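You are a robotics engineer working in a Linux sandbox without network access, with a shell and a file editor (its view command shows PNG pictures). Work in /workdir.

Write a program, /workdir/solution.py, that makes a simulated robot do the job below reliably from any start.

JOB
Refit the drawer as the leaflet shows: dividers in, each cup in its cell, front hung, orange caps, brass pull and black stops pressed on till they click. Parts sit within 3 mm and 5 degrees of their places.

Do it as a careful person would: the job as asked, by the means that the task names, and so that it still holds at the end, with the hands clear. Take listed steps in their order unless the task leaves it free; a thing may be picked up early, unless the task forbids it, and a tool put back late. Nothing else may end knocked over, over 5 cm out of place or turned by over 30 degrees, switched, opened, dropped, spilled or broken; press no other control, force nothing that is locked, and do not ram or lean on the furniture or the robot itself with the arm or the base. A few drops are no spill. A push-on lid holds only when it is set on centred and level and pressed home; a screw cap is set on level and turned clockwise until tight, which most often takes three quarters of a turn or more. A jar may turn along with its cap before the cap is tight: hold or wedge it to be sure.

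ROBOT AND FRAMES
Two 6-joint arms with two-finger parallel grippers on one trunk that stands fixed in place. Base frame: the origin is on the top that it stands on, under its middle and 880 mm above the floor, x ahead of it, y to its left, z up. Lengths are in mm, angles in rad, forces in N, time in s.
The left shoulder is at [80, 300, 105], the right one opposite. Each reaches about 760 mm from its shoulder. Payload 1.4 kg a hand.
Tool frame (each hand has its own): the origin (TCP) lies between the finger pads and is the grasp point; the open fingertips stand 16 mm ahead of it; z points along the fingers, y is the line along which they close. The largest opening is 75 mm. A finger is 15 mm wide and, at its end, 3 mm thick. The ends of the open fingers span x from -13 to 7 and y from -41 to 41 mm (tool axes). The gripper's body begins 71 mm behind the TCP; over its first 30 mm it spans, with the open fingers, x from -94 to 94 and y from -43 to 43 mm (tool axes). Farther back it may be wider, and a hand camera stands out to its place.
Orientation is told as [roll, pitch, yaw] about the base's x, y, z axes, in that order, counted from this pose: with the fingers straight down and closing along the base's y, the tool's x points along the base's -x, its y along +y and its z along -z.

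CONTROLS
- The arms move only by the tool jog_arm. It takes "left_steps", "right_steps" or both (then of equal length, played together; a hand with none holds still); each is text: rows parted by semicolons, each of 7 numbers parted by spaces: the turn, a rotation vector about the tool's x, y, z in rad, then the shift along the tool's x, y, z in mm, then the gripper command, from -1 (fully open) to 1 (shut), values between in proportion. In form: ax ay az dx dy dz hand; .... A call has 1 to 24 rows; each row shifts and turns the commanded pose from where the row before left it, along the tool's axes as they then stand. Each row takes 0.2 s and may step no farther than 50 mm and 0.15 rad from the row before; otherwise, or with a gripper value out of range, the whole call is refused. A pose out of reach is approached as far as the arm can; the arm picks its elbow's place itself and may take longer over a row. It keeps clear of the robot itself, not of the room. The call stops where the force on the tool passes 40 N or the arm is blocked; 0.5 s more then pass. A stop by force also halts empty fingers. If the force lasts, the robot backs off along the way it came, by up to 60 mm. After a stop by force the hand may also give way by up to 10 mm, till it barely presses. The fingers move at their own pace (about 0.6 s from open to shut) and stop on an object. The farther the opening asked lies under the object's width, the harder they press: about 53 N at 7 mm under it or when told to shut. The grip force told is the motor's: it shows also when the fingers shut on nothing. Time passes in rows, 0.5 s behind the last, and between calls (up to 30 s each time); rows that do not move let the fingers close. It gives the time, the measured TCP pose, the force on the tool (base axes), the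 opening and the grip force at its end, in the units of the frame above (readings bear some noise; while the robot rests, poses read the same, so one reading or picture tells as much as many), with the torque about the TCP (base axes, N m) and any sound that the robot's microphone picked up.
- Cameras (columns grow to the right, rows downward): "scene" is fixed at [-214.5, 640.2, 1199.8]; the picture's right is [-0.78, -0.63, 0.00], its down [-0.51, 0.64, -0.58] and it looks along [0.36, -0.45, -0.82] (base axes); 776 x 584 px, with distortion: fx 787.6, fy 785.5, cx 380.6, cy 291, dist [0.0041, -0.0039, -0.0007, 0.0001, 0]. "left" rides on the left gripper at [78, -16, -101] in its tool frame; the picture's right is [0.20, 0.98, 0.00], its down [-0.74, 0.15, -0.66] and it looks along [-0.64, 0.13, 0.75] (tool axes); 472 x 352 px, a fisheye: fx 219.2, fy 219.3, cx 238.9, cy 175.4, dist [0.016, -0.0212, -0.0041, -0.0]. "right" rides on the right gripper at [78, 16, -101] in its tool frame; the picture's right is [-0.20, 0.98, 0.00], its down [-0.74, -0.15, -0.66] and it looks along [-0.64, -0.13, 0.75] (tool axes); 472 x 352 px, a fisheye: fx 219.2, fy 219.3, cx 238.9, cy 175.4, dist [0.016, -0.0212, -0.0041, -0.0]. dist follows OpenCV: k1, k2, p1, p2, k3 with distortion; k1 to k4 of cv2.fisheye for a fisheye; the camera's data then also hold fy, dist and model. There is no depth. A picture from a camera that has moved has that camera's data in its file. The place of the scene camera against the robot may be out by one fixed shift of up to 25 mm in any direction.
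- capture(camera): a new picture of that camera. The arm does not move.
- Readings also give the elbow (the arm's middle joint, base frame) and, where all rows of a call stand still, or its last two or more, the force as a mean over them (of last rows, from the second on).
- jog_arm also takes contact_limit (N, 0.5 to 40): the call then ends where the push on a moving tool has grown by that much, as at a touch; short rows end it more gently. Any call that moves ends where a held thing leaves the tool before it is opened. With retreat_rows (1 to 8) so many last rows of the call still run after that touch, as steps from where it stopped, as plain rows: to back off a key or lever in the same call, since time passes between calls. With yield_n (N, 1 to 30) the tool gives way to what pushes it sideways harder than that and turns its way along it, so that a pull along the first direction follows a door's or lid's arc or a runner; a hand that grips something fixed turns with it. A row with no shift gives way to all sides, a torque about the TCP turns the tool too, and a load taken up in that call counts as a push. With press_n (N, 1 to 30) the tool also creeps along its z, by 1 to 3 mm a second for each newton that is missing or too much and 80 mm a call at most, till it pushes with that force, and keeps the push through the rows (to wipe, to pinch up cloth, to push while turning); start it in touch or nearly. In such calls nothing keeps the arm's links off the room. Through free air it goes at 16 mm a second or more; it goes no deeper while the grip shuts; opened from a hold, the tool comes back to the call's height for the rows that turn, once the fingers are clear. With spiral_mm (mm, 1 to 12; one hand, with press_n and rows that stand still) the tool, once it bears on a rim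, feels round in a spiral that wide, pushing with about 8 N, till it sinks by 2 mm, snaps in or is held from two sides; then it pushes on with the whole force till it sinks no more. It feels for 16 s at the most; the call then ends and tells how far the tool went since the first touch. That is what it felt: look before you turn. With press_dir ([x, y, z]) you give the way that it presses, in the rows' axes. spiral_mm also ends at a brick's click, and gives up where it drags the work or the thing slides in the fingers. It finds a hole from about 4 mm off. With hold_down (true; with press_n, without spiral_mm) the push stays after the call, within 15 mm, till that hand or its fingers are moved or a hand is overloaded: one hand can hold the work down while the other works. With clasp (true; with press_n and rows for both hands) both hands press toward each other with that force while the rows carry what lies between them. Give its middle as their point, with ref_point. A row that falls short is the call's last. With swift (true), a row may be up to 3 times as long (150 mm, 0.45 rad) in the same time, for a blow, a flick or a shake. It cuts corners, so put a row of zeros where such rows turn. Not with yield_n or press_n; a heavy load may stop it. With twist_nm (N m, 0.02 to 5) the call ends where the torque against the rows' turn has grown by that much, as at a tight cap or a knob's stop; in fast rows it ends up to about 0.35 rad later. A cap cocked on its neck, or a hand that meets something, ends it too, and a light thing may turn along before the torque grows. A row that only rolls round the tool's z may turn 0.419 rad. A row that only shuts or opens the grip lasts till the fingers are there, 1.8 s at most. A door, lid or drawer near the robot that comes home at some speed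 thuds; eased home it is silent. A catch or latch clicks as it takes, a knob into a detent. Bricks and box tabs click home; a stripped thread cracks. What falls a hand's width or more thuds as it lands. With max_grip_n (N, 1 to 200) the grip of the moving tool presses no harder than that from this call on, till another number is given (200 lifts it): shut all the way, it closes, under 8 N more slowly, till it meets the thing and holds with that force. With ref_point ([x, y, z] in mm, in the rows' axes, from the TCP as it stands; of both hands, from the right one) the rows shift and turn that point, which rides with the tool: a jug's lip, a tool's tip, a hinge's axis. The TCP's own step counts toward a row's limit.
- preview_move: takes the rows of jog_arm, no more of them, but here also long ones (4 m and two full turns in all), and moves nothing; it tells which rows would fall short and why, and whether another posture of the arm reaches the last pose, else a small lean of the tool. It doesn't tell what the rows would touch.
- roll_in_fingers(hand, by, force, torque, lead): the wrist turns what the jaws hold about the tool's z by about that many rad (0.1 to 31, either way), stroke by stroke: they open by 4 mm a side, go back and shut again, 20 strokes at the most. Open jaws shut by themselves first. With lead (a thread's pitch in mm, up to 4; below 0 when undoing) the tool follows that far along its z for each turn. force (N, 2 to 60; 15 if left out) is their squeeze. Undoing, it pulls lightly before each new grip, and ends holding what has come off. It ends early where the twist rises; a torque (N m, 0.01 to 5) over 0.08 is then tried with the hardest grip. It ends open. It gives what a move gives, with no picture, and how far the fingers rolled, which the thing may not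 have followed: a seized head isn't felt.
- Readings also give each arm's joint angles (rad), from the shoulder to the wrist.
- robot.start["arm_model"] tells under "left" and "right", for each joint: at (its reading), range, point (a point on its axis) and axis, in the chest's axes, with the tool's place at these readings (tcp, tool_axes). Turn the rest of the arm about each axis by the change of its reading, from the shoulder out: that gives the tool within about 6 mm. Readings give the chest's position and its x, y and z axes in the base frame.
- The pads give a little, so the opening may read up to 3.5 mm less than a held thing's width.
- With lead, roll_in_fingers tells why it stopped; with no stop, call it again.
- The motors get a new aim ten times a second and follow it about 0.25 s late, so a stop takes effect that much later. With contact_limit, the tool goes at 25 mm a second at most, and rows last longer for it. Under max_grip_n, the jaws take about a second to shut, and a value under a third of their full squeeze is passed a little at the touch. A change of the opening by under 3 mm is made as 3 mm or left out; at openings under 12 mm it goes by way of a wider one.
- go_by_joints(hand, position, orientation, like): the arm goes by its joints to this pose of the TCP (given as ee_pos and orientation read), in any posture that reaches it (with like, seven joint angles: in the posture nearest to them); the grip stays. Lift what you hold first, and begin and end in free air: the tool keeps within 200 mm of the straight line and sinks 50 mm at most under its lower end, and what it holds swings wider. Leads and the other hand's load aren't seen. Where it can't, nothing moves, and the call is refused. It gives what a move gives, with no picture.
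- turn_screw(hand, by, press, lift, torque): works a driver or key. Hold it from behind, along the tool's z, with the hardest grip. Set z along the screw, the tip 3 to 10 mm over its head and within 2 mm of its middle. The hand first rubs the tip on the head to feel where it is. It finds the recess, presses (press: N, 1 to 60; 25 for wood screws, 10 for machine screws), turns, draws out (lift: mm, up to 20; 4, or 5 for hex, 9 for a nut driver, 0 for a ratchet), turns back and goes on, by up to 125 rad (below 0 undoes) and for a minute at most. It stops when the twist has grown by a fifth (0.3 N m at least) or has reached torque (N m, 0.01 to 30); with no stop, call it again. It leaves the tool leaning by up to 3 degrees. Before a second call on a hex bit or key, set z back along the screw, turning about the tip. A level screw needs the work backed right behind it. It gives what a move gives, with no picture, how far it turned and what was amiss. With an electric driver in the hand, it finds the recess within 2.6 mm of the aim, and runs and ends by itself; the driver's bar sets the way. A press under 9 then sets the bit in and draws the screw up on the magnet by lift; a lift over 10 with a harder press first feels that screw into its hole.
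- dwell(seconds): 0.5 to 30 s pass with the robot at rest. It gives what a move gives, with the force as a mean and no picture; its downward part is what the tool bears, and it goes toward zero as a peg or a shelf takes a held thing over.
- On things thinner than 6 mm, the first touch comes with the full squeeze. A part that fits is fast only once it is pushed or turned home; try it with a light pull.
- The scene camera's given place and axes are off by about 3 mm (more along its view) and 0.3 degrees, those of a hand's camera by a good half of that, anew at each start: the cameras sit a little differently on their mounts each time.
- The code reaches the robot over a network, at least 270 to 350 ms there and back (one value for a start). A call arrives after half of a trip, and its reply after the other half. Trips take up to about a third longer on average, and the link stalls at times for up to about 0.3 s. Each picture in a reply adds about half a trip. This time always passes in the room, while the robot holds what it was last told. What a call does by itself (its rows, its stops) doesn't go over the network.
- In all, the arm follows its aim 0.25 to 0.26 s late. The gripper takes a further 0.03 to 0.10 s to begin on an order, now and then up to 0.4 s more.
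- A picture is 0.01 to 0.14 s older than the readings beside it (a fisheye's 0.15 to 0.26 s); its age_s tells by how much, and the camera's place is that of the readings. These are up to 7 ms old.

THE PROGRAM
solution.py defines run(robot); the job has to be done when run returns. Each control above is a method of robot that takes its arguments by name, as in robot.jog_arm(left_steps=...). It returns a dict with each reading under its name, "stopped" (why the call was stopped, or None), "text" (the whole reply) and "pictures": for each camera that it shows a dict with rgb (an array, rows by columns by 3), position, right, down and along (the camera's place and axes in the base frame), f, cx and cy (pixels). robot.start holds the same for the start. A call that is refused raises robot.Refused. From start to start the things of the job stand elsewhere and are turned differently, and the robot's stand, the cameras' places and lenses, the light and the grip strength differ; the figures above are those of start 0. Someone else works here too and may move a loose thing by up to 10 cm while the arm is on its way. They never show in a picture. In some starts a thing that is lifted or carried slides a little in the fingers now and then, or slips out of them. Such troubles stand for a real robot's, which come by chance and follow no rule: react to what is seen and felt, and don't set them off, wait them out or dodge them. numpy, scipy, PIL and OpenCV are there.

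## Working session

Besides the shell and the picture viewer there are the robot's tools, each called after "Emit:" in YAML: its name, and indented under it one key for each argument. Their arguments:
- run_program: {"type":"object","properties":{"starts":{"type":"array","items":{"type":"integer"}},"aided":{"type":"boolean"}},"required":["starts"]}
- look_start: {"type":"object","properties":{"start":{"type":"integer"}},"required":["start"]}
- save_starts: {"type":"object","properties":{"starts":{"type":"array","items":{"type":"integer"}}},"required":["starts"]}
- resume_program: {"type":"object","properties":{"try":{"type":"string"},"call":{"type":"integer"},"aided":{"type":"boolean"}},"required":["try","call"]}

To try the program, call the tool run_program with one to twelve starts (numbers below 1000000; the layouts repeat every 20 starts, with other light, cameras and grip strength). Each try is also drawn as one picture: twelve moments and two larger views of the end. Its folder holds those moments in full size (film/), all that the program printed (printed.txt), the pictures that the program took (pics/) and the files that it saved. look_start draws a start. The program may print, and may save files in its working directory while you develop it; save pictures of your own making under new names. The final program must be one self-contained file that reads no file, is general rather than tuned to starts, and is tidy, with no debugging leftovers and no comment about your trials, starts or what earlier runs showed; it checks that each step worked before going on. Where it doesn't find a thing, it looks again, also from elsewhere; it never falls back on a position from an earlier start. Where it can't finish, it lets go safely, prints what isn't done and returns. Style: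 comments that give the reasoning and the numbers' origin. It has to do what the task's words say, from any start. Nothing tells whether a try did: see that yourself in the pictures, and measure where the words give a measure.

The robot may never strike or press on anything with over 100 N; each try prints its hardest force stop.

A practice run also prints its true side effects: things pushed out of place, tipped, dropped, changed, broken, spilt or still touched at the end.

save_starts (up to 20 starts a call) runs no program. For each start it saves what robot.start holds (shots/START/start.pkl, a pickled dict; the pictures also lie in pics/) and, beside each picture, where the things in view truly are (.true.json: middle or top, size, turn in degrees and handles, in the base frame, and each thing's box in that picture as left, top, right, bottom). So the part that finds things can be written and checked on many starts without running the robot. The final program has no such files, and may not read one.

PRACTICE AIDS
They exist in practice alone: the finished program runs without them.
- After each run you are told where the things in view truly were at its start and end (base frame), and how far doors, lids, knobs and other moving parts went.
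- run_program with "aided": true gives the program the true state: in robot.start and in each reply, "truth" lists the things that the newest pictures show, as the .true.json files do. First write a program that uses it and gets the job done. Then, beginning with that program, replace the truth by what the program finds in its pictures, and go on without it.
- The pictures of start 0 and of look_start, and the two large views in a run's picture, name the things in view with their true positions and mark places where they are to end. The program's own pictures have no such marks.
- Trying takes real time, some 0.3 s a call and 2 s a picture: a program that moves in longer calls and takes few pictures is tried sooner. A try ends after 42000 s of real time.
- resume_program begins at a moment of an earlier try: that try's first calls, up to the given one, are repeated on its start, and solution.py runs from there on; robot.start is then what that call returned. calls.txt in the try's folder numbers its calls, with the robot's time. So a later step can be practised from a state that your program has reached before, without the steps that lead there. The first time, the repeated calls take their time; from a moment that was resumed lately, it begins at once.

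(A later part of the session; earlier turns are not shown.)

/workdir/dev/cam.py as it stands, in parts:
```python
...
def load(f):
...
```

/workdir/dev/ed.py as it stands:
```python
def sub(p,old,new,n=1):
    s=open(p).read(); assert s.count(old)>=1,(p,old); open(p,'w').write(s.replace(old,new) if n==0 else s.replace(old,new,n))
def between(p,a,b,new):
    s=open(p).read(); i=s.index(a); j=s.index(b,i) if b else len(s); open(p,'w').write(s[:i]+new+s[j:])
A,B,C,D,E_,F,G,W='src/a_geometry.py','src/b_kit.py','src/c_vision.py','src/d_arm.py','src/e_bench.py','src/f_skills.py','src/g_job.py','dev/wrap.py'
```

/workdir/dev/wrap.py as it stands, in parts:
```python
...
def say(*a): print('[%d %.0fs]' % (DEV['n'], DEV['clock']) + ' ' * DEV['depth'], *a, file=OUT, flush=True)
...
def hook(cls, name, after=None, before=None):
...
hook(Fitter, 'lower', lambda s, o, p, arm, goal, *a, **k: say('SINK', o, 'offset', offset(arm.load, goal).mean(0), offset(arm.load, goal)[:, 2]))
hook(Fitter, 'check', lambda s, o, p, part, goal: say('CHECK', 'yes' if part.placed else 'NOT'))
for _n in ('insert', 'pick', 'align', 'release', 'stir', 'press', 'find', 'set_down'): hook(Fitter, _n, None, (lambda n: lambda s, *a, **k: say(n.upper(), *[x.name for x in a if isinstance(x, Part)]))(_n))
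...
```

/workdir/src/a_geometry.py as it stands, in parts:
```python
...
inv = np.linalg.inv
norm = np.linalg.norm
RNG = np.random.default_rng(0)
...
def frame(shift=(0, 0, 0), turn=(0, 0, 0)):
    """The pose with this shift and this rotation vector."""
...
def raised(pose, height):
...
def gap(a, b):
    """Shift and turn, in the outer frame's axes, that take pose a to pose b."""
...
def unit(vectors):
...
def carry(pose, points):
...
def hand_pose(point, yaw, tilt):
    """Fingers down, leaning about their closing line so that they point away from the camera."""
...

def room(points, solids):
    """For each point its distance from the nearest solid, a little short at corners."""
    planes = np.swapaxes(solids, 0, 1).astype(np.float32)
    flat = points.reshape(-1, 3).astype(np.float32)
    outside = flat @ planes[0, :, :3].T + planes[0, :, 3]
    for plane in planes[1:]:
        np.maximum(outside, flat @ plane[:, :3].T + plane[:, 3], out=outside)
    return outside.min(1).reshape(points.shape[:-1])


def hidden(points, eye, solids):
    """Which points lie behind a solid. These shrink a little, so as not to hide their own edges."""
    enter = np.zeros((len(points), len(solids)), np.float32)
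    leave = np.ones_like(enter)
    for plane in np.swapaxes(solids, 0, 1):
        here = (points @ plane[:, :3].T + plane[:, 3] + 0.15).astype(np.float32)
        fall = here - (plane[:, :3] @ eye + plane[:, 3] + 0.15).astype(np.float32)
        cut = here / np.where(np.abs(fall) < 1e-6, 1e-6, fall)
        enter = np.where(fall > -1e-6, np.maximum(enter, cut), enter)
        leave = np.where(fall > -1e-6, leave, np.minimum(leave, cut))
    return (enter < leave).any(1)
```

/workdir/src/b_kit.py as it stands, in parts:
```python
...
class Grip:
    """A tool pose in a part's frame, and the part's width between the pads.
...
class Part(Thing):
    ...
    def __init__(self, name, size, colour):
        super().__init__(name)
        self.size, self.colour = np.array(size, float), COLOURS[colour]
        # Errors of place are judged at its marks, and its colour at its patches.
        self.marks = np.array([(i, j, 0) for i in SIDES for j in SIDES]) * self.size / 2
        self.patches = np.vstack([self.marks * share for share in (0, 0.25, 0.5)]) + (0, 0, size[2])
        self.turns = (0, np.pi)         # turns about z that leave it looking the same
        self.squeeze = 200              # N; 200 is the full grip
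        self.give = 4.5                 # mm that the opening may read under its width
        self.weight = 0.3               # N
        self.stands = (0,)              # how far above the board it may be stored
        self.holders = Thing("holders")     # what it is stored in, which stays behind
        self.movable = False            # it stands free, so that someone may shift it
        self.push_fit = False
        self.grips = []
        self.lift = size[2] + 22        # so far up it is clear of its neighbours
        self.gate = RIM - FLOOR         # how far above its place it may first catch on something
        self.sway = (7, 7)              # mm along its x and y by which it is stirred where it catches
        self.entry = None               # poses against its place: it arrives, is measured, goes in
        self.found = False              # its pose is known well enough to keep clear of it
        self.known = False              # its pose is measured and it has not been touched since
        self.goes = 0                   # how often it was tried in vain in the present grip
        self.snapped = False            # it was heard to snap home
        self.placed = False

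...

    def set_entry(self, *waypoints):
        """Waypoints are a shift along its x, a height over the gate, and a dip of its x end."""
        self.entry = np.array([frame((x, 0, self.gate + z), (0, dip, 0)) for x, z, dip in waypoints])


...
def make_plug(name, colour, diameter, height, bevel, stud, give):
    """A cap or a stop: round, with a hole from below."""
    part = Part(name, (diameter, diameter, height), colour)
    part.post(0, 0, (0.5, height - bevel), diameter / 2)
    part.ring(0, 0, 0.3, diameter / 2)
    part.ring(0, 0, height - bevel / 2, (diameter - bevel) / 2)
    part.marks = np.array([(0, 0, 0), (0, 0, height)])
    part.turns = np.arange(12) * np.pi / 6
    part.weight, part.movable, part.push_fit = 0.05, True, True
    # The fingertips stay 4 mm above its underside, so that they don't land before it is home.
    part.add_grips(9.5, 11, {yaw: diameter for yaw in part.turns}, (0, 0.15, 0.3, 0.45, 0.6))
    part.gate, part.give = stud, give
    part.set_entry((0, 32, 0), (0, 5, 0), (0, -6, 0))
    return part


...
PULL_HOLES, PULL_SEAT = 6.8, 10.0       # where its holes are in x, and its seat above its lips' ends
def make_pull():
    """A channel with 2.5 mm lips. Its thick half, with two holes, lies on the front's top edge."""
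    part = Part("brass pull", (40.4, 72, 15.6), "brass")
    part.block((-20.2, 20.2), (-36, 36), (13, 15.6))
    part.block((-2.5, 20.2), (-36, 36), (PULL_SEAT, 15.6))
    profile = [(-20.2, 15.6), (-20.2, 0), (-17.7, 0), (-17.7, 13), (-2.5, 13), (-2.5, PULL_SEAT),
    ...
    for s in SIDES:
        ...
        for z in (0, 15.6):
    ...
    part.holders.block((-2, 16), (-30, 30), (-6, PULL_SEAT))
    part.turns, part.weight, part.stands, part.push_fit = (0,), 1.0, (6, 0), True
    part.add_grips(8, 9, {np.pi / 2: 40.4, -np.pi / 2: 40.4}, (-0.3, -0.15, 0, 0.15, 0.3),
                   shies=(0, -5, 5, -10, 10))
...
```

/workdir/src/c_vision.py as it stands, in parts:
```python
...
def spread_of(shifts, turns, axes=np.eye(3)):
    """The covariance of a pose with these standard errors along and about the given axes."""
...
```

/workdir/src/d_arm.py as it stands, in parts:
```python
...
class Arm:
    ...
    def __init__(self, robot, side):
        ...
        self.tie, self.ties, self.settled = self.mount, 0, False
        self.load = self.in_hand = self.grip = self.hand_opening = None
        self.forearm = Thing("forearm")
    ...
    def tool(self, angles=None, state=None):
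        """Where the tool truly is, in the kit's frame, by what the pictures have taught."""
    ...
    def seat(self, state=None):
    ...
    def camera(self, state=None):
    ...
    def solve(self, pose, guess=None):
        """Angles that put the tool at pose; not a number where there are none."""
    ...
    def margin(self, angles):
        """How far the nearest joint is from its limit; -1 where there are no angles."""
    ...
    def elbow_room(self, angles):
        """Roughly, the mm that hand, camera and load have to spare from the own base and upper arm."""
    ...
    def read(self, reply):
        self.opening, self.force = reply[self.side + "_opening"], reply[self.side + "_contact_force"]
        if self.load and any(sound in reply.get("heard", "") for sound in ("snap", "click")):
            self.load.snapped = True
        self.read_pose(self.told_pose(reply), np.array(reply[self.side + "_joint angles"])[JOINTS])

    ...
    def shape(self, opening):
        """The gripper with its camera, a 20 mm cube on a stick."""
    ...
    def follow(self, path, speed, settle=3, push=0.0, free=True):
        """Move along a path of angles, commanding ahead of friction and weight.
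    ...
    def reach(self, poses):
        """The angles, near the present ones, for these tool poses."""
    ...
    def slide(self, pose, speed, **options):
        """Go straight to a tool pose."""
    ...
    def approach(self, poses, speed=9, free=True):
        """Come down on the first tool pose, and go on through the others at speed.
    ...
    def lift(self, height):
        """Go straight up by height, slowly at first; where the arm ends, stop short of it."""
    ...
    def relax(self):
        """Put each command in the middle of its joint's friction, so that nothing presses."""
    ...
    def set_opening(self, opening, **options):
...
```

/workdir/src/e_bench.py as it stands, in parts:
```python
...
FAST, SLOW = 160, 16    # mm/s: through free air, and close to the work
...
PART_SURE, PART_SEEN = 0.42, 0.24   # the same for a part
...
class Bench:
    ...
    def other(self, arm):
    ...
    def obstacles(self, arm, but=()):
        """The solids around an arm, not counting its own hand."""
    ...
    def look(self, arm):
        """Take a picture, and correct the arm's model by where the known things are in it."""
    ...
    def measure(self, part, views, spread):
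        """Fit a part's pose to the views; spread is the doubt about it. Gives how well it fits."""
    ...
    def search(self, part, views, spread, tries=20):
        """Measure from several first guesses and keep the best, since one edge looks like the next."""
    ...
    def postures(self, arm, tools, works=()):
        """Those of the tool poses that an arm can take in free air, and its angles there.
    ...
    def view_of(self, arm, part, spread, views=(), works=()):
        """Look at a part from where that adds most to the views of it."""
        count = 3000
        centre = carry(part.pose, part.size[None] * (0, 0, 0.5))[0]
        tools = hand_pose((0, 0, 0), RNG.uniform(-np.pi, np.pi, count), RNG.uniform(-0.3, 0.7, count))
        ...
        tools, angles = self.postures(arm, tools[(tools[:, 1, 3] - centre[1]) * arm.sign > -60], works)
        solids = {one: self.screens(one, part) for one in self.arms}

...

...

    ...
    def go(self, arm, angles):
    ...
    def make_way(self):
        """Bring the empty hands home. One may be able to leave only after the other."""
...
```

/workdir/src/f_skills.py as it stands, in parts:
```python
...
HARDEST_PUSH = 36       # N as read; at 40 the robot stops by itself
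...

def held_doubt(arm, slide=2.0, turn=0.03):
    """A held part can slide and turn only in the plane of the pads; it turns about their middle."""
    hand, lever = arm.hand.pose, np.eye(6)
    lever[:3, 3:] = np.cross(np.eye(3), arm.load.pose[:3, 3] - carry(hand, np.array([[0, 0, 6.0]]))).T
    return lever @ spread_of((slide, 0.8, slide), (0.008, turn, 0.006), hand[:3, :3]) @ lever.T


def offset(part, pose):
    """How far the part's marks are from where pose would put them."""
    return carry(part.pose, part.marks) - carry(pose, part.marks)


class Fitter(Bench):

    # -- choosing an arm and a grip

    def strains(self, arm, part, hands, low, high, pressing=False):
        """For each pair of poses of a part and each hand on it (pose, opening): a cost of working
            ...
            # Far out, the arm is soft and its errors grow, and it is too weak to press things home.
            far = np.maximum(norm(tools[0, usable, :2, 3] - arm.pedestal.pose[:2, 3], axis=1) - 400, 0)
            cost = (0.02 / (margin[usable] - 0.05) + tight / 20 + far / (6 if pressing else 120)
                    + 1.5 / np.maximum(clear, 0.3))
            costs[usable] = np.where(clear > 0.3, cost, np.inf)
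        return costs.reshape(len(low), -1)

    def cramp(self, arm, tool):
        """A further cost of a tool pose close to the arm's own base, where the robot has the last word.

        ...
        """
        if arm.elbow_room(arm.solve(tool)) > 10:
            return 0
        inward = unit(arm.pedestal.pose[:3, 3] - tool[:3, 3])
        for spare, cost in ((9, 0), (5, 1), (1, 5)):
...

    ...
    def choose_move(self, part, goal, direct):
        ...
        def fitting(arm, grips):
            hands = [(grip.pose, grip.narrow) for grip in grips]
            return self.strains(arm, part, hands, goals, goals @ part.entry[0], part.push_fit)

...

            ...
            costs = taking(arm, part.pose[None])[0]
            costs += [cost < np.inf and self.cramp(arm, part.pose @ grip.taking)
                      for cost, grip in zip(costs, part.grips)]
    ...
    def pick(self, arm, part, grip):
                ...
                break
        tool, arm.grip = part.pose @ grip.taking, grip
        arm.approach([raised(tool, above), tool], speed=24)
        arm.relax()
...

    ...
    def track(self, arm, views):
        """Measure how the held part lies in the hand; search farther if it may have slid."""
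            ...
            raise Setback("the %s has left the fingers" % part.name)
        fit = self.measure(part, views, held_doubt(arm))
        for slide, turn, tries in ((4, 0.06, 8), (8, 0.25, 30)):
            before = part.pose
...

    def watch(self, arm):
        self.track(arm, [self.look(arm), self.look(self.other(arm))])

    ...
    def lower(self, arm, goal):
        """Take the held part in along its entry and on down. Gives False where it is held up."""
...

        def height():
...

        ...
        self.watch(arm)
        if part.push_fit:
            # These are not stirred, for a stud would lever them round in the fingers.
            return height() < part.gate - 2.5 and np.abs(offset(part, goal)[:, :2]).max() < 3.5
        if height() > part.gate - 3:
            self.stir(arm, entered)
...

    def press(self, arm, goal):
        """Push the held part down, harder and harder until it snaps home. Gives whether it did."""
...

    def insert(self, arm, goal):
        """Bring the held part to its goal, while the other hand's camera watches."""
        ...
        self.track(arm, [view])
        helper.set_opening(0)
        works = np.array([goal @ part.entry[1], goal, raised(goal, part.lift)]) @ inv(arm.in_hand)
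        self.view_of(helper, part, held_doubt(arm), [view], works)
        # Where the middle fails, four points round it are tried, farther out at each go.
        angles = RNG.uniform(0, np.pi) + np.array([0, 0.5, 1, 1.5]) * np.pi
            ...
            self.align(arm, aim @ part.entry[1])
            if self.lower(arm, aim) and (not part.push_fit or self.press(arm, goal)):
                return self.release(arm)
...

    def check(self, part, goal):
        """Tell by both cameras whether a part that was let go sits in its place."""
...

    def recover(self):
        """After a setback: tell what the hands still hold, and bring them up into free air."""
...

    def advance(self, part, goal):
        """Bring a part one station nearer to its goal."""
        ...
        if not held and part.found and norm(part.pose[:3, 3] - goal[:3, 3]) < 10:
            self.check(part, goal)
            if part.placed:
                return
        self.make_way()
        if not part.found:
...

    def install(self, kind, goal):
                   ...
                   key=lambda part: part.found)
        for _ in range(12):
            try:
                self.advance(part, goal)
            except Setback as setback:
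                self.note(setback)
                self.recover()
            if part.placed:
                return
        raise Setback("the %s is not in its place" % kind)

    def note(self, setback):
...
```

```bash
cd /workdir && cat > dev/t.py <<'E'
exec(open('dev/ed.py').read())
between(A,"def room(","def hidden",'''def room(points, solids):
    """For each point its distance from the nearest solid, a little short at corners."""
    planes = np.swapaxes(solids, 0, 1).astype(np.float32)
    flat, nearest = points.reshape(-1, 3).astype(np.float32), []
    for some in np.array_split(flat, len(flat) // 1000 + 1):     # in batches, to spare memory
        outside = some @ planes[0, :, :3].T + planes[0, :, 3]
        for plane in planes[1:]:
            np.maximum(outside, some @ plane[:, :3].T + plane[:, 3], out=outside)
        nearest.append(outside.min(1))
    return np.concatenate(nearest).reshape(points.shape[:-1])


''')
# kit
sub(B,"        self.push_fit = False\n","        self.small = max(size) < 25     # in the hand, the fingers hide it from the other hand's camera\n        self.pokes = []                 # for a push fit: tool poses whose shut fingertips press it home\n")
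sub(B,"    def set_entry",'''    def add_pokes(self, x):
        """The fingers end in an arc of about 8 mm radius, whose middle comes over this x."""
        self.pokes = [Grip(hand_pose((x, 0, self.size[2] + 8), yaw, tilt) @ frame((0.5, 0, -8)), 0, 2 * tilt)
                      for yaw in np.arange(12) * np.pi / 6 for tilt in (0, 0.1, 0.2, 0.3, 0.4)]

    def set_entry''')
sub(B,"    part.weight, part.movable, part.push_fit = 0.05, True, True\n","    part.weight, part.movable = 0.05, True\n    part.add_pokes(0)\n")
sub(B,"    part.turns, part.weight, part.stands, part.push_fit = (0,), 1.0, (6, 0), True\n","    part.turns, part.weight, part.stands = (0,), 1.0, (6, 0)\n    part.add_pokes(PULL_HOLES)\n")
# arm
sub(D,'''        if self.load and any(sound in reply.get("heard", "") for sound in ("snap", "click")):
            self.load.snapped = True''','''        if self.work and any(sound in reply.get("heard", "") for sound in ("snap", "click")):
            self.work.snapped = True''')
sub(D,"self.load = self.in_hand = self.grip = self.hand_opening = None","self.work = self.load = None        # the part that it last touched, and the one that it holds\n        self.in_hand = self.grip = self.hand_opening = None")
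# bench
between(E_,"        count = 3000\n        centre","        solids = {one:",'''        count, centre = 3000, carry(part.pose, part.size[None] * (0, 0, 0.5))[0]
        for farthest in (320, 320, 350, 400):
            tools = hand_pose((0, 0, 0), RNG.uniform(-np.pi, np.pi, count), RNG.uniform(-0.3, 0.7, count))
            # The part is to appear beside or below the fingers.
            spots = unit(RNG.uniform((-1.1, -0.7, 1), (1.1, 0.4, 1), (count, 3)))
            spots *= RNG.uniform(130, farthest, (count, 1))
            tools[:, :3, 3] = centre - carry(tools @ arm.seat(), spots[:, None])[:, 0]
            # Each arm stays on its own side, so that they never cross.
            tools, angles = self.postures(arm, tools[(tools[:, 1, 3] - centre[1]) * arm.sign > -60], works)
            if len(tools) >= 15:
                break
            count *= 2
''')
# skills
between(F,"def held_doubt","def offset",'''def held_doubt(arm, slide=2.0, turn=0.03):
    """A held part can slide and turn only in the plane of the pads; it turns about their middle."""
    hand, lever = arm.hand.pose, np.eye(6)
    lever[:3, 3:] = np.cross(np.eye(3), arm.load.pose[:3, 3] - carry(hand, np.array([[0, 0, 6.0]]))).T
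    return lever @ spread_of((slide, 0.8, slide), (0.008, turn, 0.006), hand[:3, :3]) @ lever.T


def sideways_doubt(arm):
    """One camera cannot tell how far off a small part is, so that stays as it was when taken."""
    ray = unit(arm.load.pose[:3, 3] - arm.camera()[:3, 3])
    spread = spread_of([1.5] * 3, [0.003] * 3)
    spread[:3, :3] -= (1.5 ** 2 - 0.1 ** 2) * np.outer(ray, ray)
    return spread


''')
sub(F,'''            far = np.maximum(norm(tools[0, usable, :2, 3] - arm.pedestal.pose[:2, 3], axis=1) - 400, 0)
            cost = (0.02 / (margin[usable] - 0.05) + tight / 20 + far / (6 if pressing else 120)
                    + 1.5 / np.maximum(clear, 0.3))''','''            far = np.maximum(norm(tools[0, usable, :2, 3] - arm.pedestal.pose[:2, 3], axis=1) - 400, 0)
            # Beyond the drawer's other side it is in the other arm's way.
            across = np.maximum(-tools[0, usable, 1, 3] * arm.sign - 130, 0)
            cost = (0.02 / (margin[usable] - 0.05) + tight / 20 + far / (6 if pressing else 120)
                    + across / 10 + 1.5 / np.maximum(clear, 0.3))''')
between(F,"    def cramp(","        if arm.elbow_room(arm.solve(tool))",'''    def snags(self, arm, part, tool):
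        """A further cost of taking a part at a tool pose: the camera must see it from there, and
        close to the arm's own base the robot has the last word."""
        eye = (raised(tool, 20) @ arm.seat())[:3, 3]
        if hidden(carry(part.pose, part.patches) - (0, 0, 7), eye, self.obstacles(arm, but=[part])).mean() > 0.5:
            return 10
''')
sub(F,"        inward = unit(","        # The commands run ahead of the hand, so the pose should be allowed some mm nearer too.\n        inward = unit(")
sub(F,"self.cramp(arm, part.pose @ grip.taking)","self.snags(arm, part, part.pose @ grip.taking)")
sub(F,"goals @ part.entry[0], part.push_fit)","goals @ part.entry[0], bool(part.pokes))")
sub(F,"        tool, arm.grip = part.pose @ grip.taking, grip\n","        tool, arm.grip, arm.work = part.pose @ grip.taking, grip, part\n")
sub(F,'''        fit = self.measure(part, views, held_doubt(arm))
''','''        if part.small:
            # Its few edges would fit in many places, so it is not searched for.
            return self.measure(part, views, sideways_doubt(arm))
        fit = self.measure(part, views, held_doubt(arm))
''')
sub(F,"        self.track(arm, [self.look(arm), self.look(self.other(arm))])","        self.track(arm, [self.look(one) for one in ([arm] if arm.load.small else self.arms)])")
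between(F,"        if part.push_fit:\n            # These","        if height() > part.gate - 3:",'''        if part.pokes:
            # A push fit is not stirred, for its stud would lever it round in the fingers.
            if height() < part.gate - 2.5:
                arm.slide(goal @ inv(arm.in_hand), SLOW, push=8.0, free=False)
            return height() < 4 or part.snapped
''')
between(F,"    def press(","    def insert(",'''    def press(self, part):
        """Push a part that sits on its stud home with the shut fingertips, harder until it snaps.

        In the grip it would slide from about 23 N on.
        """
        hands, pose = [(poke.pose, 0) for poke in part.pokes], part.pose
        pokes = [(cost + poke.cost, arm, poke) for arm in self.arms for poke, cost
                 in zip(part.pokes, self.strains(arm, part, hands, pose[None], raised(pose, 30)[None], True)[0])]
        _, arm, poke = min(pokes, key=lambda one: one[0])
        poke.cost += 0.5        # should this fail, another gets its turn
        tool, arm.work = pose @ poke.pose, part
        arm.set_opening(0)
        self.go(arm, arm.solve(raised(tool, 30)))
        for _ in range(2):
            arm.approach([raised(tool, 10)])
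            self.look(arm)
        arm.approach([raised(tool, 10), tool], free=False)
        angles = arm.reach([tool])
        for force in range(6, 62, 4):
            if part.snapped or arm.force[2] > HARDEST_PUSH or arm.tool()[2, 3] < tool[2, 3] - 8:
                break
            arm.follow(angles, 5, push=force, free=False)
        arm.relax()
        arm.lift(30)

''')
sub(F,'''        helper.set_opening(0)
        works = np.array([goal @ part.entry[1], goal, raised(goal, part.lift)]) @ inv(arm.in_hand)
        self.view_of(helper, part, held_doubt(arm), [view], works)
''','''        if not part.small:
            helper.set_opening(0)
            works = np.array([goal @ part.entry[1], goal, raised(goal, part.lift)]) @ inv(arm.in_hand)
            self.view_of(helper, part, held_doubt(arm), [view], works)
''')
sub(F,"            if self.lower(arm, aim) and (not part.push_fit or self.press(arm, goal)):","            if self.lower(arm, aim):")
between(F,"    def check(","    def recover(",'''    def seated(self, part, goal):
        """Tell by the cameras whether a part that was let go sits in its place."""
        goals = goal @ frame(turn=np.outer(part.turns, (0, 0, 1)))
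        goal, doubt = goals[norm(gap(goals, part.pose)[:, 3:], axis=1).argmin()], spread_of([2] * 3, [0.02] * 3)
        arms = sorted(self.arms, key=lambda arm: arm.work is not part)
        views = [self.look(arm) for arm in arms[:2 - part.small]]
        for arm in (None, *arms):
            if arm:
                views.append(self.view_of(arm, part, doubt, views))
            part.found = self.search(part, views, doubt, 4) > PART_SEEN
            errors = np.abs(offset(part, goal)).max(0)
            # Grooves, cells and studs let it come down so far only in its place.
            if part.snapped or (part.found and errors[2] < 2.5 + 2 * bool(part.pokes) and errors.max() < 4.5):
                part.pose, part.found = goal, True
                return True
        return False

''')
sub(F,'''            self.check(part, goal)
            if part.placed:
                return
''','''            if self.seated(part, goal):
                if part.pokes and not part.snapped:
                    self.make_way()
                    self.press(part)
                part.known = part.placed = part.snapped or not part.pokes
                return
''')
sub(F,'''        for _ in range(12):
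            try:
                self.advance(part, goal)
            except Setback as setback:
                self.note(setback)
                self.recover()
            if part.placed:
                return
''','''        upset = False
        for _ in range(14):
            try:
                if upset:
                    upset = False
                    self.recover()
                self.advance(part, goal)
            except Setback as setback:
                self.note(setback)
                upset = True
            if part.placed:
                return
''')
sub(W,"hook(Fitter, 'check', lambda s, o, p, part, goal: say('CHECK', 'yes' if part.placed else 'NOT'))","hook(Fitter, 'seated', lambda s, o, p, part, goal: say('CHECK', 'yes' if o else 'NOT'))")
E
python3 dev/t.py && grep -n "push_fit" src/*.py; python3 mk.py dev '(0,15,16)' && OMP_NUM_THREADS=1 python3 dev/dry.py 020_start49 11 2>&1 | cut -c1-170
```

```text
r orange cap pick [ 239.  -222.    36.5] [ 0. -0.  5.] place [ 210.  -126.   109.1] [ 0.  0. 30.]  [True, True, True] 1s 1s
r orange cap pick [ 250.  -259.    36.5] [ 0. -0. 60.] place [ 75.8 112.9  20.5] [  0.  -0. 157.] RELAY [True, True, True] 18s 18s
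l orange cap pick [ 74.8 114.2  20.4] [  0.   -8.6 -53. ] place [208.6 126.8 109. ] [  0.   -8.6 -30. ]  [True, True, True] 0s 1s
r brass pull pick [ 183.  -293.3   38.9] [ 0.  -8.6 90. ] place [169.2  -1.3 120.9] [ 0.  -8.6 90. ]  [True, True, True] 17s 17s
r black stop pick [ 248.6 -305.2   36.4] [  0.   -8.6 -30. ] place [ 404.2 -121.4  106.2] [ 0.  -8.6 60. ]  [True, True, True] 1s 1s
r black stop pick [ 193.  -217.8   35.4] [  0.  -25.8  90. ] place [ 105.3 -103.9   19.4] [  0.  -25.8  30. ] RELAY [True, True, True] 18s 19s
l black stop pick [109.4 -98.2  20. ] [  0.  -17.2 -90. ] place [403.4 122.8 105.8] [  0.  -17.2 -60. ]  [True, True, True] 0s 1s
```

Emit:
run_program:
  starts: [54,55,56,58,59]

```text
start 54: the program ran to its end; ended at 877 s after 419 calls; force stops 0; side effects: none; picture: runs/024_start54/film.png
truly, at the start (base frame, mm): long divider middle [330.0, 408.0, 34.0], turned 0.0 degrees; long divider middle [330.0, 371.0, 34.0], turned 0.0 degrees; short divider middle [285.0, 334.0, 34.0], turned 0.0 degrees; short divider middle [285.0, 297.0, 34.0], turned 0.0 degrees; short divider middle [285.0, 260.0, 34.0], turned 0.0 degrees; short divider middle [285.0, 223.0, 34.0], turned 0.0 degrees; sage drawer front panel middle [340.0, -393.0, 62.0], turned 0.0 degrees; red insert cup middle [315.0, -309.0, 42.0], turned -90.0 degrees; blue insert cup middle [315.0, -227.0, 42.0], turned -90.0 degrees; yellow insert cup middle [407.0, -244.0, 42.0], turned -90.0 degrees; white insert cup middle [407.0, -326.0, 42.0], turned -90.0 degrees; brass edge pull middle [183.0, -292.0, 30.0], turned -90.0 degrees; locking cap middle [250.0, -213.0, 24.0], turned -90.0 degrees; rubber stop middle [250.0, -306.0, 23.0],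 turned -90.0 degrees; locking cap middle [250.0, -259.0, 24.0], turned -90.0 degrees; rubber stop middle [193.0, -213.0, 23.0], turned -90.0 degrees
truly, at the end (base frame, mm): long divider middle [330.0, 408.0, 34.0], turned 0.0 degrees; long divider middle [330.0, 371.0, 34.0], turned 0.0 degrees; short divider middle [285.0, 334.0, 34.0], turned 0.0 degrees; short divider middle [285.0, 297.0, 34.0], turned 0.0 degrees; short divider middle [285.0, 260.0, 34.0], turned 0.0 degrees; short divider middle [285.0, 223.0, 34.0], turned 0.0 degrees; sage drawer front panel middle [340.0, -393.0, 62.0], turned 0.0 degrees; red insert cup middle [334.0, -311.0, 42.0], turned -96.0 degrees; blue insert cup middle [315.0, -227.0, 42.0], turned -90.0 degrees; yellow insert cup middle [407.0, -244.0, 42.0], turned -90.0 degrees; white insert cup middle [407.0, -326.0, 42.0], turned -90.0 degrees; brass edge pull middle [183.0, -292.0, 30.0], turned -90.0 degrees; locking cap middle [250.0, -213.0, 24.0], turned -90.0 degrees; rubber stop middle [404.0, 120.0, 94.0], turned 92.0 degrees; locking cap middle [250.0, -259.0, 24.0], turned -90.0 degrees; rubber stop middle [404.0, -120.0, 93.0], turned 34.0 degrees
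step 16 <run_path>.Setback: the black stop is not in its place

start 55: the program ran to its end; ended at 734 s after 414 calls; force stops 0; side effects: none; picture: runs/024_start55/film.png
truly, at the start (base frame, mm): long divider middle [330.0, 408.0, 34.0], turned 0.0 degrees; long divider middle [330.0, 371.0, 34.0], turned 0.0 degrees; short divider middle [285.0, 334.0, 34.0], turned 0.0 degrees; short divider middle [285.0, 297.0, 34.0], turned 0.0 degrees; short divider middle [285.0, 260.0, 34.0], turned 0.0 degrees; short divider middle [285.0, 223.0, 34.0], turned 0.0 degrees; sage drawer front panel middle [340.0, -393.0, 62.0], turned 0.0 degrees; red insert cup middle [315.0, -309.0, 42.0], turned -90.0 degrees; blue insert cup middle [328.0, -224.0, 42.0], turned 12.0 degrees; yellow insert cup middle [407.0, -244.0, 42.0], turned -90.0 degrees; white insert cup middle [407.0, -326.0, 42.0], turned -90.0 degrees; brass edge pull middle [183.0, -292.0, 30.0], turned -90.0 degrees; locking cap middle [250.0, -213.0, 24.0], turned -90.0 degrees; rubber stop middle [250.0, -306.0, 23.0], turned -90.0 degrees; locking cap middle [250.0, -259.0, 24.0], turned -90.0 degrees; rubber stop middle [193.0, -213.0, 23.0], turned -90.0 degrees
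truly, at the end (base frame, mm): long divider middle [330.0, 408.0, 34.0], turned 0.0 degrees; long divider middle [330.0, 371.0, 34.0], turned 0.0 degrees; short divider middle [285.0, 334.0, 34.0], turned 0.0 degrees; short divider middle [285.0, 297.0, 34.0], turned 0.0 degrees; short divider middle [285.0, 260.0, 34.0], turned 0.0 degrees; short divider middle [285.0, 223.0, 34.0], turned 0.0 degrees; sage drawer front panel middle [340.0, -393.0, 62.0], turned 0.0 degrees; red insert cup middle [324.0, -312.0, 42.0], turned -94.0 degrees; blue insert cup middle [328.0, -224.0, 42.0], turned 12.0 degrees; yellow insert cup middle [407.0, -244.0, 42.0], turned -90.0 degrees; white insert cup middle [407.0, -326.0, 42.0], turned -90.0 degrees; brass edge pull middle [183.0, -292.0, 30.0], turned -90.0 degrees; locking cap middle [250.0, -213.0, 24.0], turned -90.0 degrees; rubber stop middle [404.0, 120.0, 93.0], turned -80.0 degrees; locking cap middle [250.0, -259.0, 24.0], turned -90.0 degrees; rubber stop middle [404.0, -120.0, 93.0], turned -32.0 degrees
Trying again, since the fingers missed the black stop.
Trying again, since the black stop does not go in.
Trying again, since the black stop does not go in.
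Not fitted: front, long divider, long divider, short divider, short divider, short divider, short divider, red cup, blue cup, yellow cup, white cup, brass pull, orange cap, orange cap.

start 56: the program ran to its end; ended at 1097 s after 586 calls; force stops 0; side effects: none; picture: runs/024_start56/film.png
truly, at the start (base frame, mm): long divider middle [330.0, 408.0, 34.0], turned 0.0 degrees; long divider middle [330.0, 371.0, 34.0], turned 0.0 degrees; short divider middle [285.0, 334.0, 34.0], turned 0.0 degrees; short divider middle [285.0, 297.0, 34.0], turned 0.0 degrees; short divider middle [285.0, 260.0, 34.0], turned 0.0 degrees; short divider middle [285.0, 223.0, 34.0], turned 0.0 degrees; sage drawer front panel middle [340.0, -393.0, 62.0], turned 0.0 degrees; red insert cup middle [315.0, -309.0, 42.0], turned -90.0 degrees; blue insert cup middle [315.0, -227.0, 42.0], turned -90.0 degrees; yellow insert cup middle [407.0, -244.0, 42.0], turned -90.0 degrees; white insert cup middle [407.0, -326.0, 42.0], turned -90.0 degrees; brass edge pull middle [183.0, -292.0, 30.0], turned -90.0 degrees; locking cap middle [250.0, -213.0, 24.0], turned -90.0 degrees; rubber stop middle [250.0, -306.0, 23.0], turned -90.0 degrees; locking cap middle [250.0, -259.0, 24.0], turned -90.0 degrees; rubber stop middle [193.0, -213.0, 23.0], turned -90.0 degrees
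truly, at the end (base frame, mm): long divider middle [330.0, 408.0, 34.0], turned 0.0 degrees; long divider middle [330.0, 371.0, 34.0], turned 0.0 degrees; short divider middle [285.0, 334.0, 34.0], turned 0.0 degrees; short divider middle [285.0, 297.0, 34.0], turned 0.0 degrees; short divider middle [285.0, 260.0, 34.0], turned 0.0 degrees; short divider middle [285.0, 223.0, 34.0], turned 0.0 degrees; sage drawer front panel middle [340.0, -393.0, 62.0], turned 0.0 degrees; red insert cup middle [323.0, -310.0, 42.0], turned -93.0 degrees; blue insert cup middle [315.0, -227.0, 42.0], turned -90.0 degrees; yellow insert cup middle [407.0, -244.0, 42.0], turned -90.0 degrees; white insert cup middle [407.0, -326.0, 42.0], turned -90.0 degrees; brass edge pull middle [183.0, -292.0, 30.0], turned -90.0 degrees; locking cap middle [250.0, -213.0, 24.0], turned -90.0 degrees; rubber stop middle [405.0, -120.0, 93.0], turned 16.0 degrees; locking cap middle [250.0, -259.0, 24.0], turned -90.0 degrees; rubber stop middle [404.0, 120.0, 93.0], turned -27.0 degrees
Trying again, since the black stop does not go in.
Trying again, since the black stop does not go in.
Trying again, since the fingers missed the black stop.
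Trying again, since the fingers missed the black stop.
Trying again, since the fingers missed the black stop.
Not fitted: front, long divider, long divider, short divider, short divider, short divider, short divider, red cup, blue cup, yellow cup, white cup, brass pull, orange cap, orange cap.

start 58: the program ran to its end; ended at 469 s after 244 calls; force stops 0; side effects: none; picture: runs/024_start58/film.png
truly, at the start (base frame, mm): long divider middle [330.0, 408.0, 34.0], turned 0.0 degrees; long divider middle [330.0, 371.0, 34.0], turned 0.0 degrees; short divider middle [285.0, 334.0, 34.0], turned 0.0 degrees; short divider middle [285.0, 297.0, 34.0], turned 0.0 degrees; short divider middle [285.0, 260.0, 34.0], turned 0.0 degrees; short divider middle [285.0, 223.0, 34.0], turned 0.0 degrees; sage drawer front panel middle [340.0, -393.0, 62.0], turned 0.0 degrees; red insert cup middle [315.0, -309.0, 42.0], turned -90.0 degrees; blue insert cup middle [315.0, -227.0, 42.0], turned -90.0 degrees; yellow insert cup middle [407.0, -244.0, 42.0], turned -90.0 degrees; white insert cup middle [407.0, -326.0, 42.0], turned -90.0 degrees; brass edge pull middle [183.0, -292.0, 30.0], turned -90.0 degrees; locking cap middle [250.0, -213.0, 24.0], turned -90.0 degrees; rubber stop middle [255.0, -324.0, 23.0], turned 93.0 degrees; locking cap middle [250.0, -259.0, 24.0], turned -90.0 degrees; rubber stop middle [193.0, -213.0, 23.0], turned -90.0 degrees
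truly, at the end (base frame, mm): long divider middle [330.0, 408.0, 34.0], turned 0.0 degrees; long divider middle [330.0, 371.0, 34.0], turned 0.0 degrees; short divider middle [285.0, 334.0, 34.0], turned 0.0 degrees; short divider middle [285.0, 297.0, 34.0], turned 0.0 degrees; short divider middle [285.0, 260.0, 34.0], turned 0.0 degrees; short divider middle [285.0, 223.0, 34.0], turned 0.0 degrees; sage drawer front panel middle [340.0, -393.0, 62.0], turned 0.0 degrees; red insert cup middle [322.0, -310.0, 42.0], turned -91.0 degrees; blue insert cup middle [315.0, -227.0, 42.0], turned -90.0 degrees; yellow insert cup middle [407.0, -244.0, 42.0], turned -90.0 degrees; white insert cup middle [407.0, -326.0, 42.0], turned -90.0 degrees; brass edge pull middle [183.0, -292.0, 30.0], turned -90.0 degrees; locking cap middle [250.0, -213.0, 24.0], turned -90.0 degrees; rubber stop middle [404.0, 120.0, 93.0], turned -164.0 degrees; locking cap middle [250.0, -259.0, 24.0], turned -90.0 degrees; rubber stop middle [405.0, -120.0, 93.0], turned -101.0 degrees
Not fitted: front, long divider, long divider, short divider, short divider, short divider, short divider, red cup, blue cup, yellow cup, white cup, brass pull, orange cap, orange cap.

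start 59: the program ran to its end; ended at 1739 s after 919 calls; force stops 0; side effects: none; picture: runs/024_start59/film.png
truly, at the start (base frame, mm): long divider middle [330.0, 408.0, 34.0], turned 0.0 degrees; long divider middle [330.0, 371.0, 34.0], turned 0.0 degrees; short divider middle [285.0, 334.0, 34.0], turned 0.0 degrees; short divider middle [285.0, 297.0, 34.0], turned 0.0 degrees; short divider middle [285.0, 260.0, 34.0], turned 0.0 degrees; short divider middle [285.0, 223.0, 34.0], turned 0.0 degrees; sage drawer front panel middle [340.0, -393.0, 62.0], turned 0.0 degrees; red insert cup middle [315.0, -309.0, 42.0], turned -90.0 degrees; blue insert cup middle [316.0, -213.0, 42.0], turned -128.0 degrees; yellow insert cup middle [407.0, -244.0, 42.0], turned -90.0 degrees; white insert cup middle [407.0, -326.0, 42.0], turned -90.0 degrees; brass edge pull middle [183.0, -292.0, 30.0], turned -90.0 degrees; locking cap middle [250.0, -213.0, 24.0], turned -90.0 degrees; rubber stop middle [233.0, -321.0, 23.0], turned -107.0 degrees; locking cap middle [250.0, -259.0, 24.0], turned -90.0 degrees; rubber stop middle [193.0, -213.0, 23.0], turned -90.0 degrees
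truly, at the end (base frame, mm): long divider middle [330.0, 408.0, 34.0], turned 0.0 degrees; long divider middle [330.0, 371.0, 34.0], turned 0.0 degrees; short divider middle [285.0, 334.0, 34.0], turned 0.0 degrees; short divider middle [285.0, 297.0, 34.0], turned 0.0 degrees; short divider middle [285.0, 260.0, 34.0], turned 0.0 degrees; short divider middle [285.0, 223.0, 34.0], turned 0.0 degrees; sage drawer front panel middle [340.0, -393.0, 62.0], turned 0.0 degrees; red insert cup middle [315.0, -309.0, 42.0], turned -90.0 degrees; blue insert cup middle [316.0, -213.0, 42.0], turned -128.0 degrees; yellow insert cup middle [407.0, -244.0, 42.0], turned -90.0 degrees; white insert cup middle [407.0, -326.0, 42.0], turned -90.0 degrees; brass edge pull middle [183.0, -292.0, 30.0], turned -90.0 degrees; locking cap middle [250.0, -213.0, 24.0], turned -90.0 degrees; rubber stop middle [404.0, -120.0, 93.0], turned 68.0 degrees; locking cap middle [250.0, -259.0, 24.0], turned -90.0 degrees; rubber stop middle [404.0, 120.0, 93.0], turned 43.0 degrees
Trying again, since the black stop does not go in.
Trying again, since the black stop does not go in.
Trying again, since the black stop does not go in.
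Trying again, since the black stop does not go in.
Trying again, since the black stop does not go in.
Trying again, since the black stop does not go in.
Trying again, since the black stop does not go in.
Not fitted: front, long divider, long divider, short divider, short divider, short divider, short divider, red cup, blue cup, yellow cup, white cup, brass pull, orange cap, orange cap.
```

```bash
cd /workdir; python3 dev/push.py 024; grep -h "END real" runs/024*/out.txt
```

```text
54
    15 w13.8 T(-0.6,0.6,-0.3) SNAP 22/22 after 18/17
    16 w13.5 w13.8 T(-0.4,-1.1,-1.2)
55
    15 S! w14.0 T(-0.7,0.3,0.5) SNAP 30/22 after 26/22
    16 w13.9 w13.9 F(1.9,0.3,8.8) F(-0.3,-0.8,8.2) F(0.3,0.8,8.3) F(0.5,-0.1,8.2) F(1.1,0.8,8.7) F(0.5,0.2,8.4) S! F(-0.2,0.2,8.2) F(1.0,-0.8,8.4) F(-0.0,-1.2,8.1) F(-0.1,-0.6,8
56
    15 w13.9 F(0.3,-0.8,8.1) F(0.0,0.9,7.5) F(1.0,-0.4,7.7) F(0.9,-0.0,7.3) F(0.8,0.1,7.0) F(1.4,0.1,7.4) S! F(0.7,-1.2,7.7) F(1.3,-0.9,7.5) F(0.9,-0.6,7.1) F(0.5,0.9,7.2) F(-0.
    16 w14.1 S! S! S! w13.9 F(-0.1,-0.2,7.0) F(1.0,-0.5,8.1) F(0.7,0.5,8.3) T(-0.2,-0.7,0.5) SNAP 38/25 after 34/22
58
    15 w14.0 F(1.1,0.2,4.7) F(1.6,-1.2,4.8) T(0.1,0.8,-2.1) SNAP 22/18 after 18/15
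    16 w14.0 w14.0 F(1.5,-0.1,8.2) F(0.9,-0.7,8.5) F(0.2,-0.4,8.4) T(-0.1,-0.0,0.7) SNAP 26/17 after 22/13
59
    15 w14.2 F(0.5,0.3,7.4) F(-0.6,0.3,7.5) F(1.5,-0.9,7.8) F(0.9,0.0,7.5) F(0.9,0.2,7.7) F(-0.2,-0.2,7.3) S! F(1.7,-1.1,7.6) F(1.4,-1.2,7.7) F(1.2,-0.2,7.5) F(1.4,-0.3,7.6) F(1
    16 w14.2 w14.1 F(0.5,-0.0,6.8) F(0.2,0.1,7.2) F(1.6,0.4,7.1) F(0.7,-0.2,7.8) T(-2.1,0.3,-0.3) SNAP 38/26 after 34/24
[419 877s] END real 1711
[414 734s] END real 1450
[586 1097s] END real 2193
[244 468s] END real 937
[919 1739s] END real 3619
```

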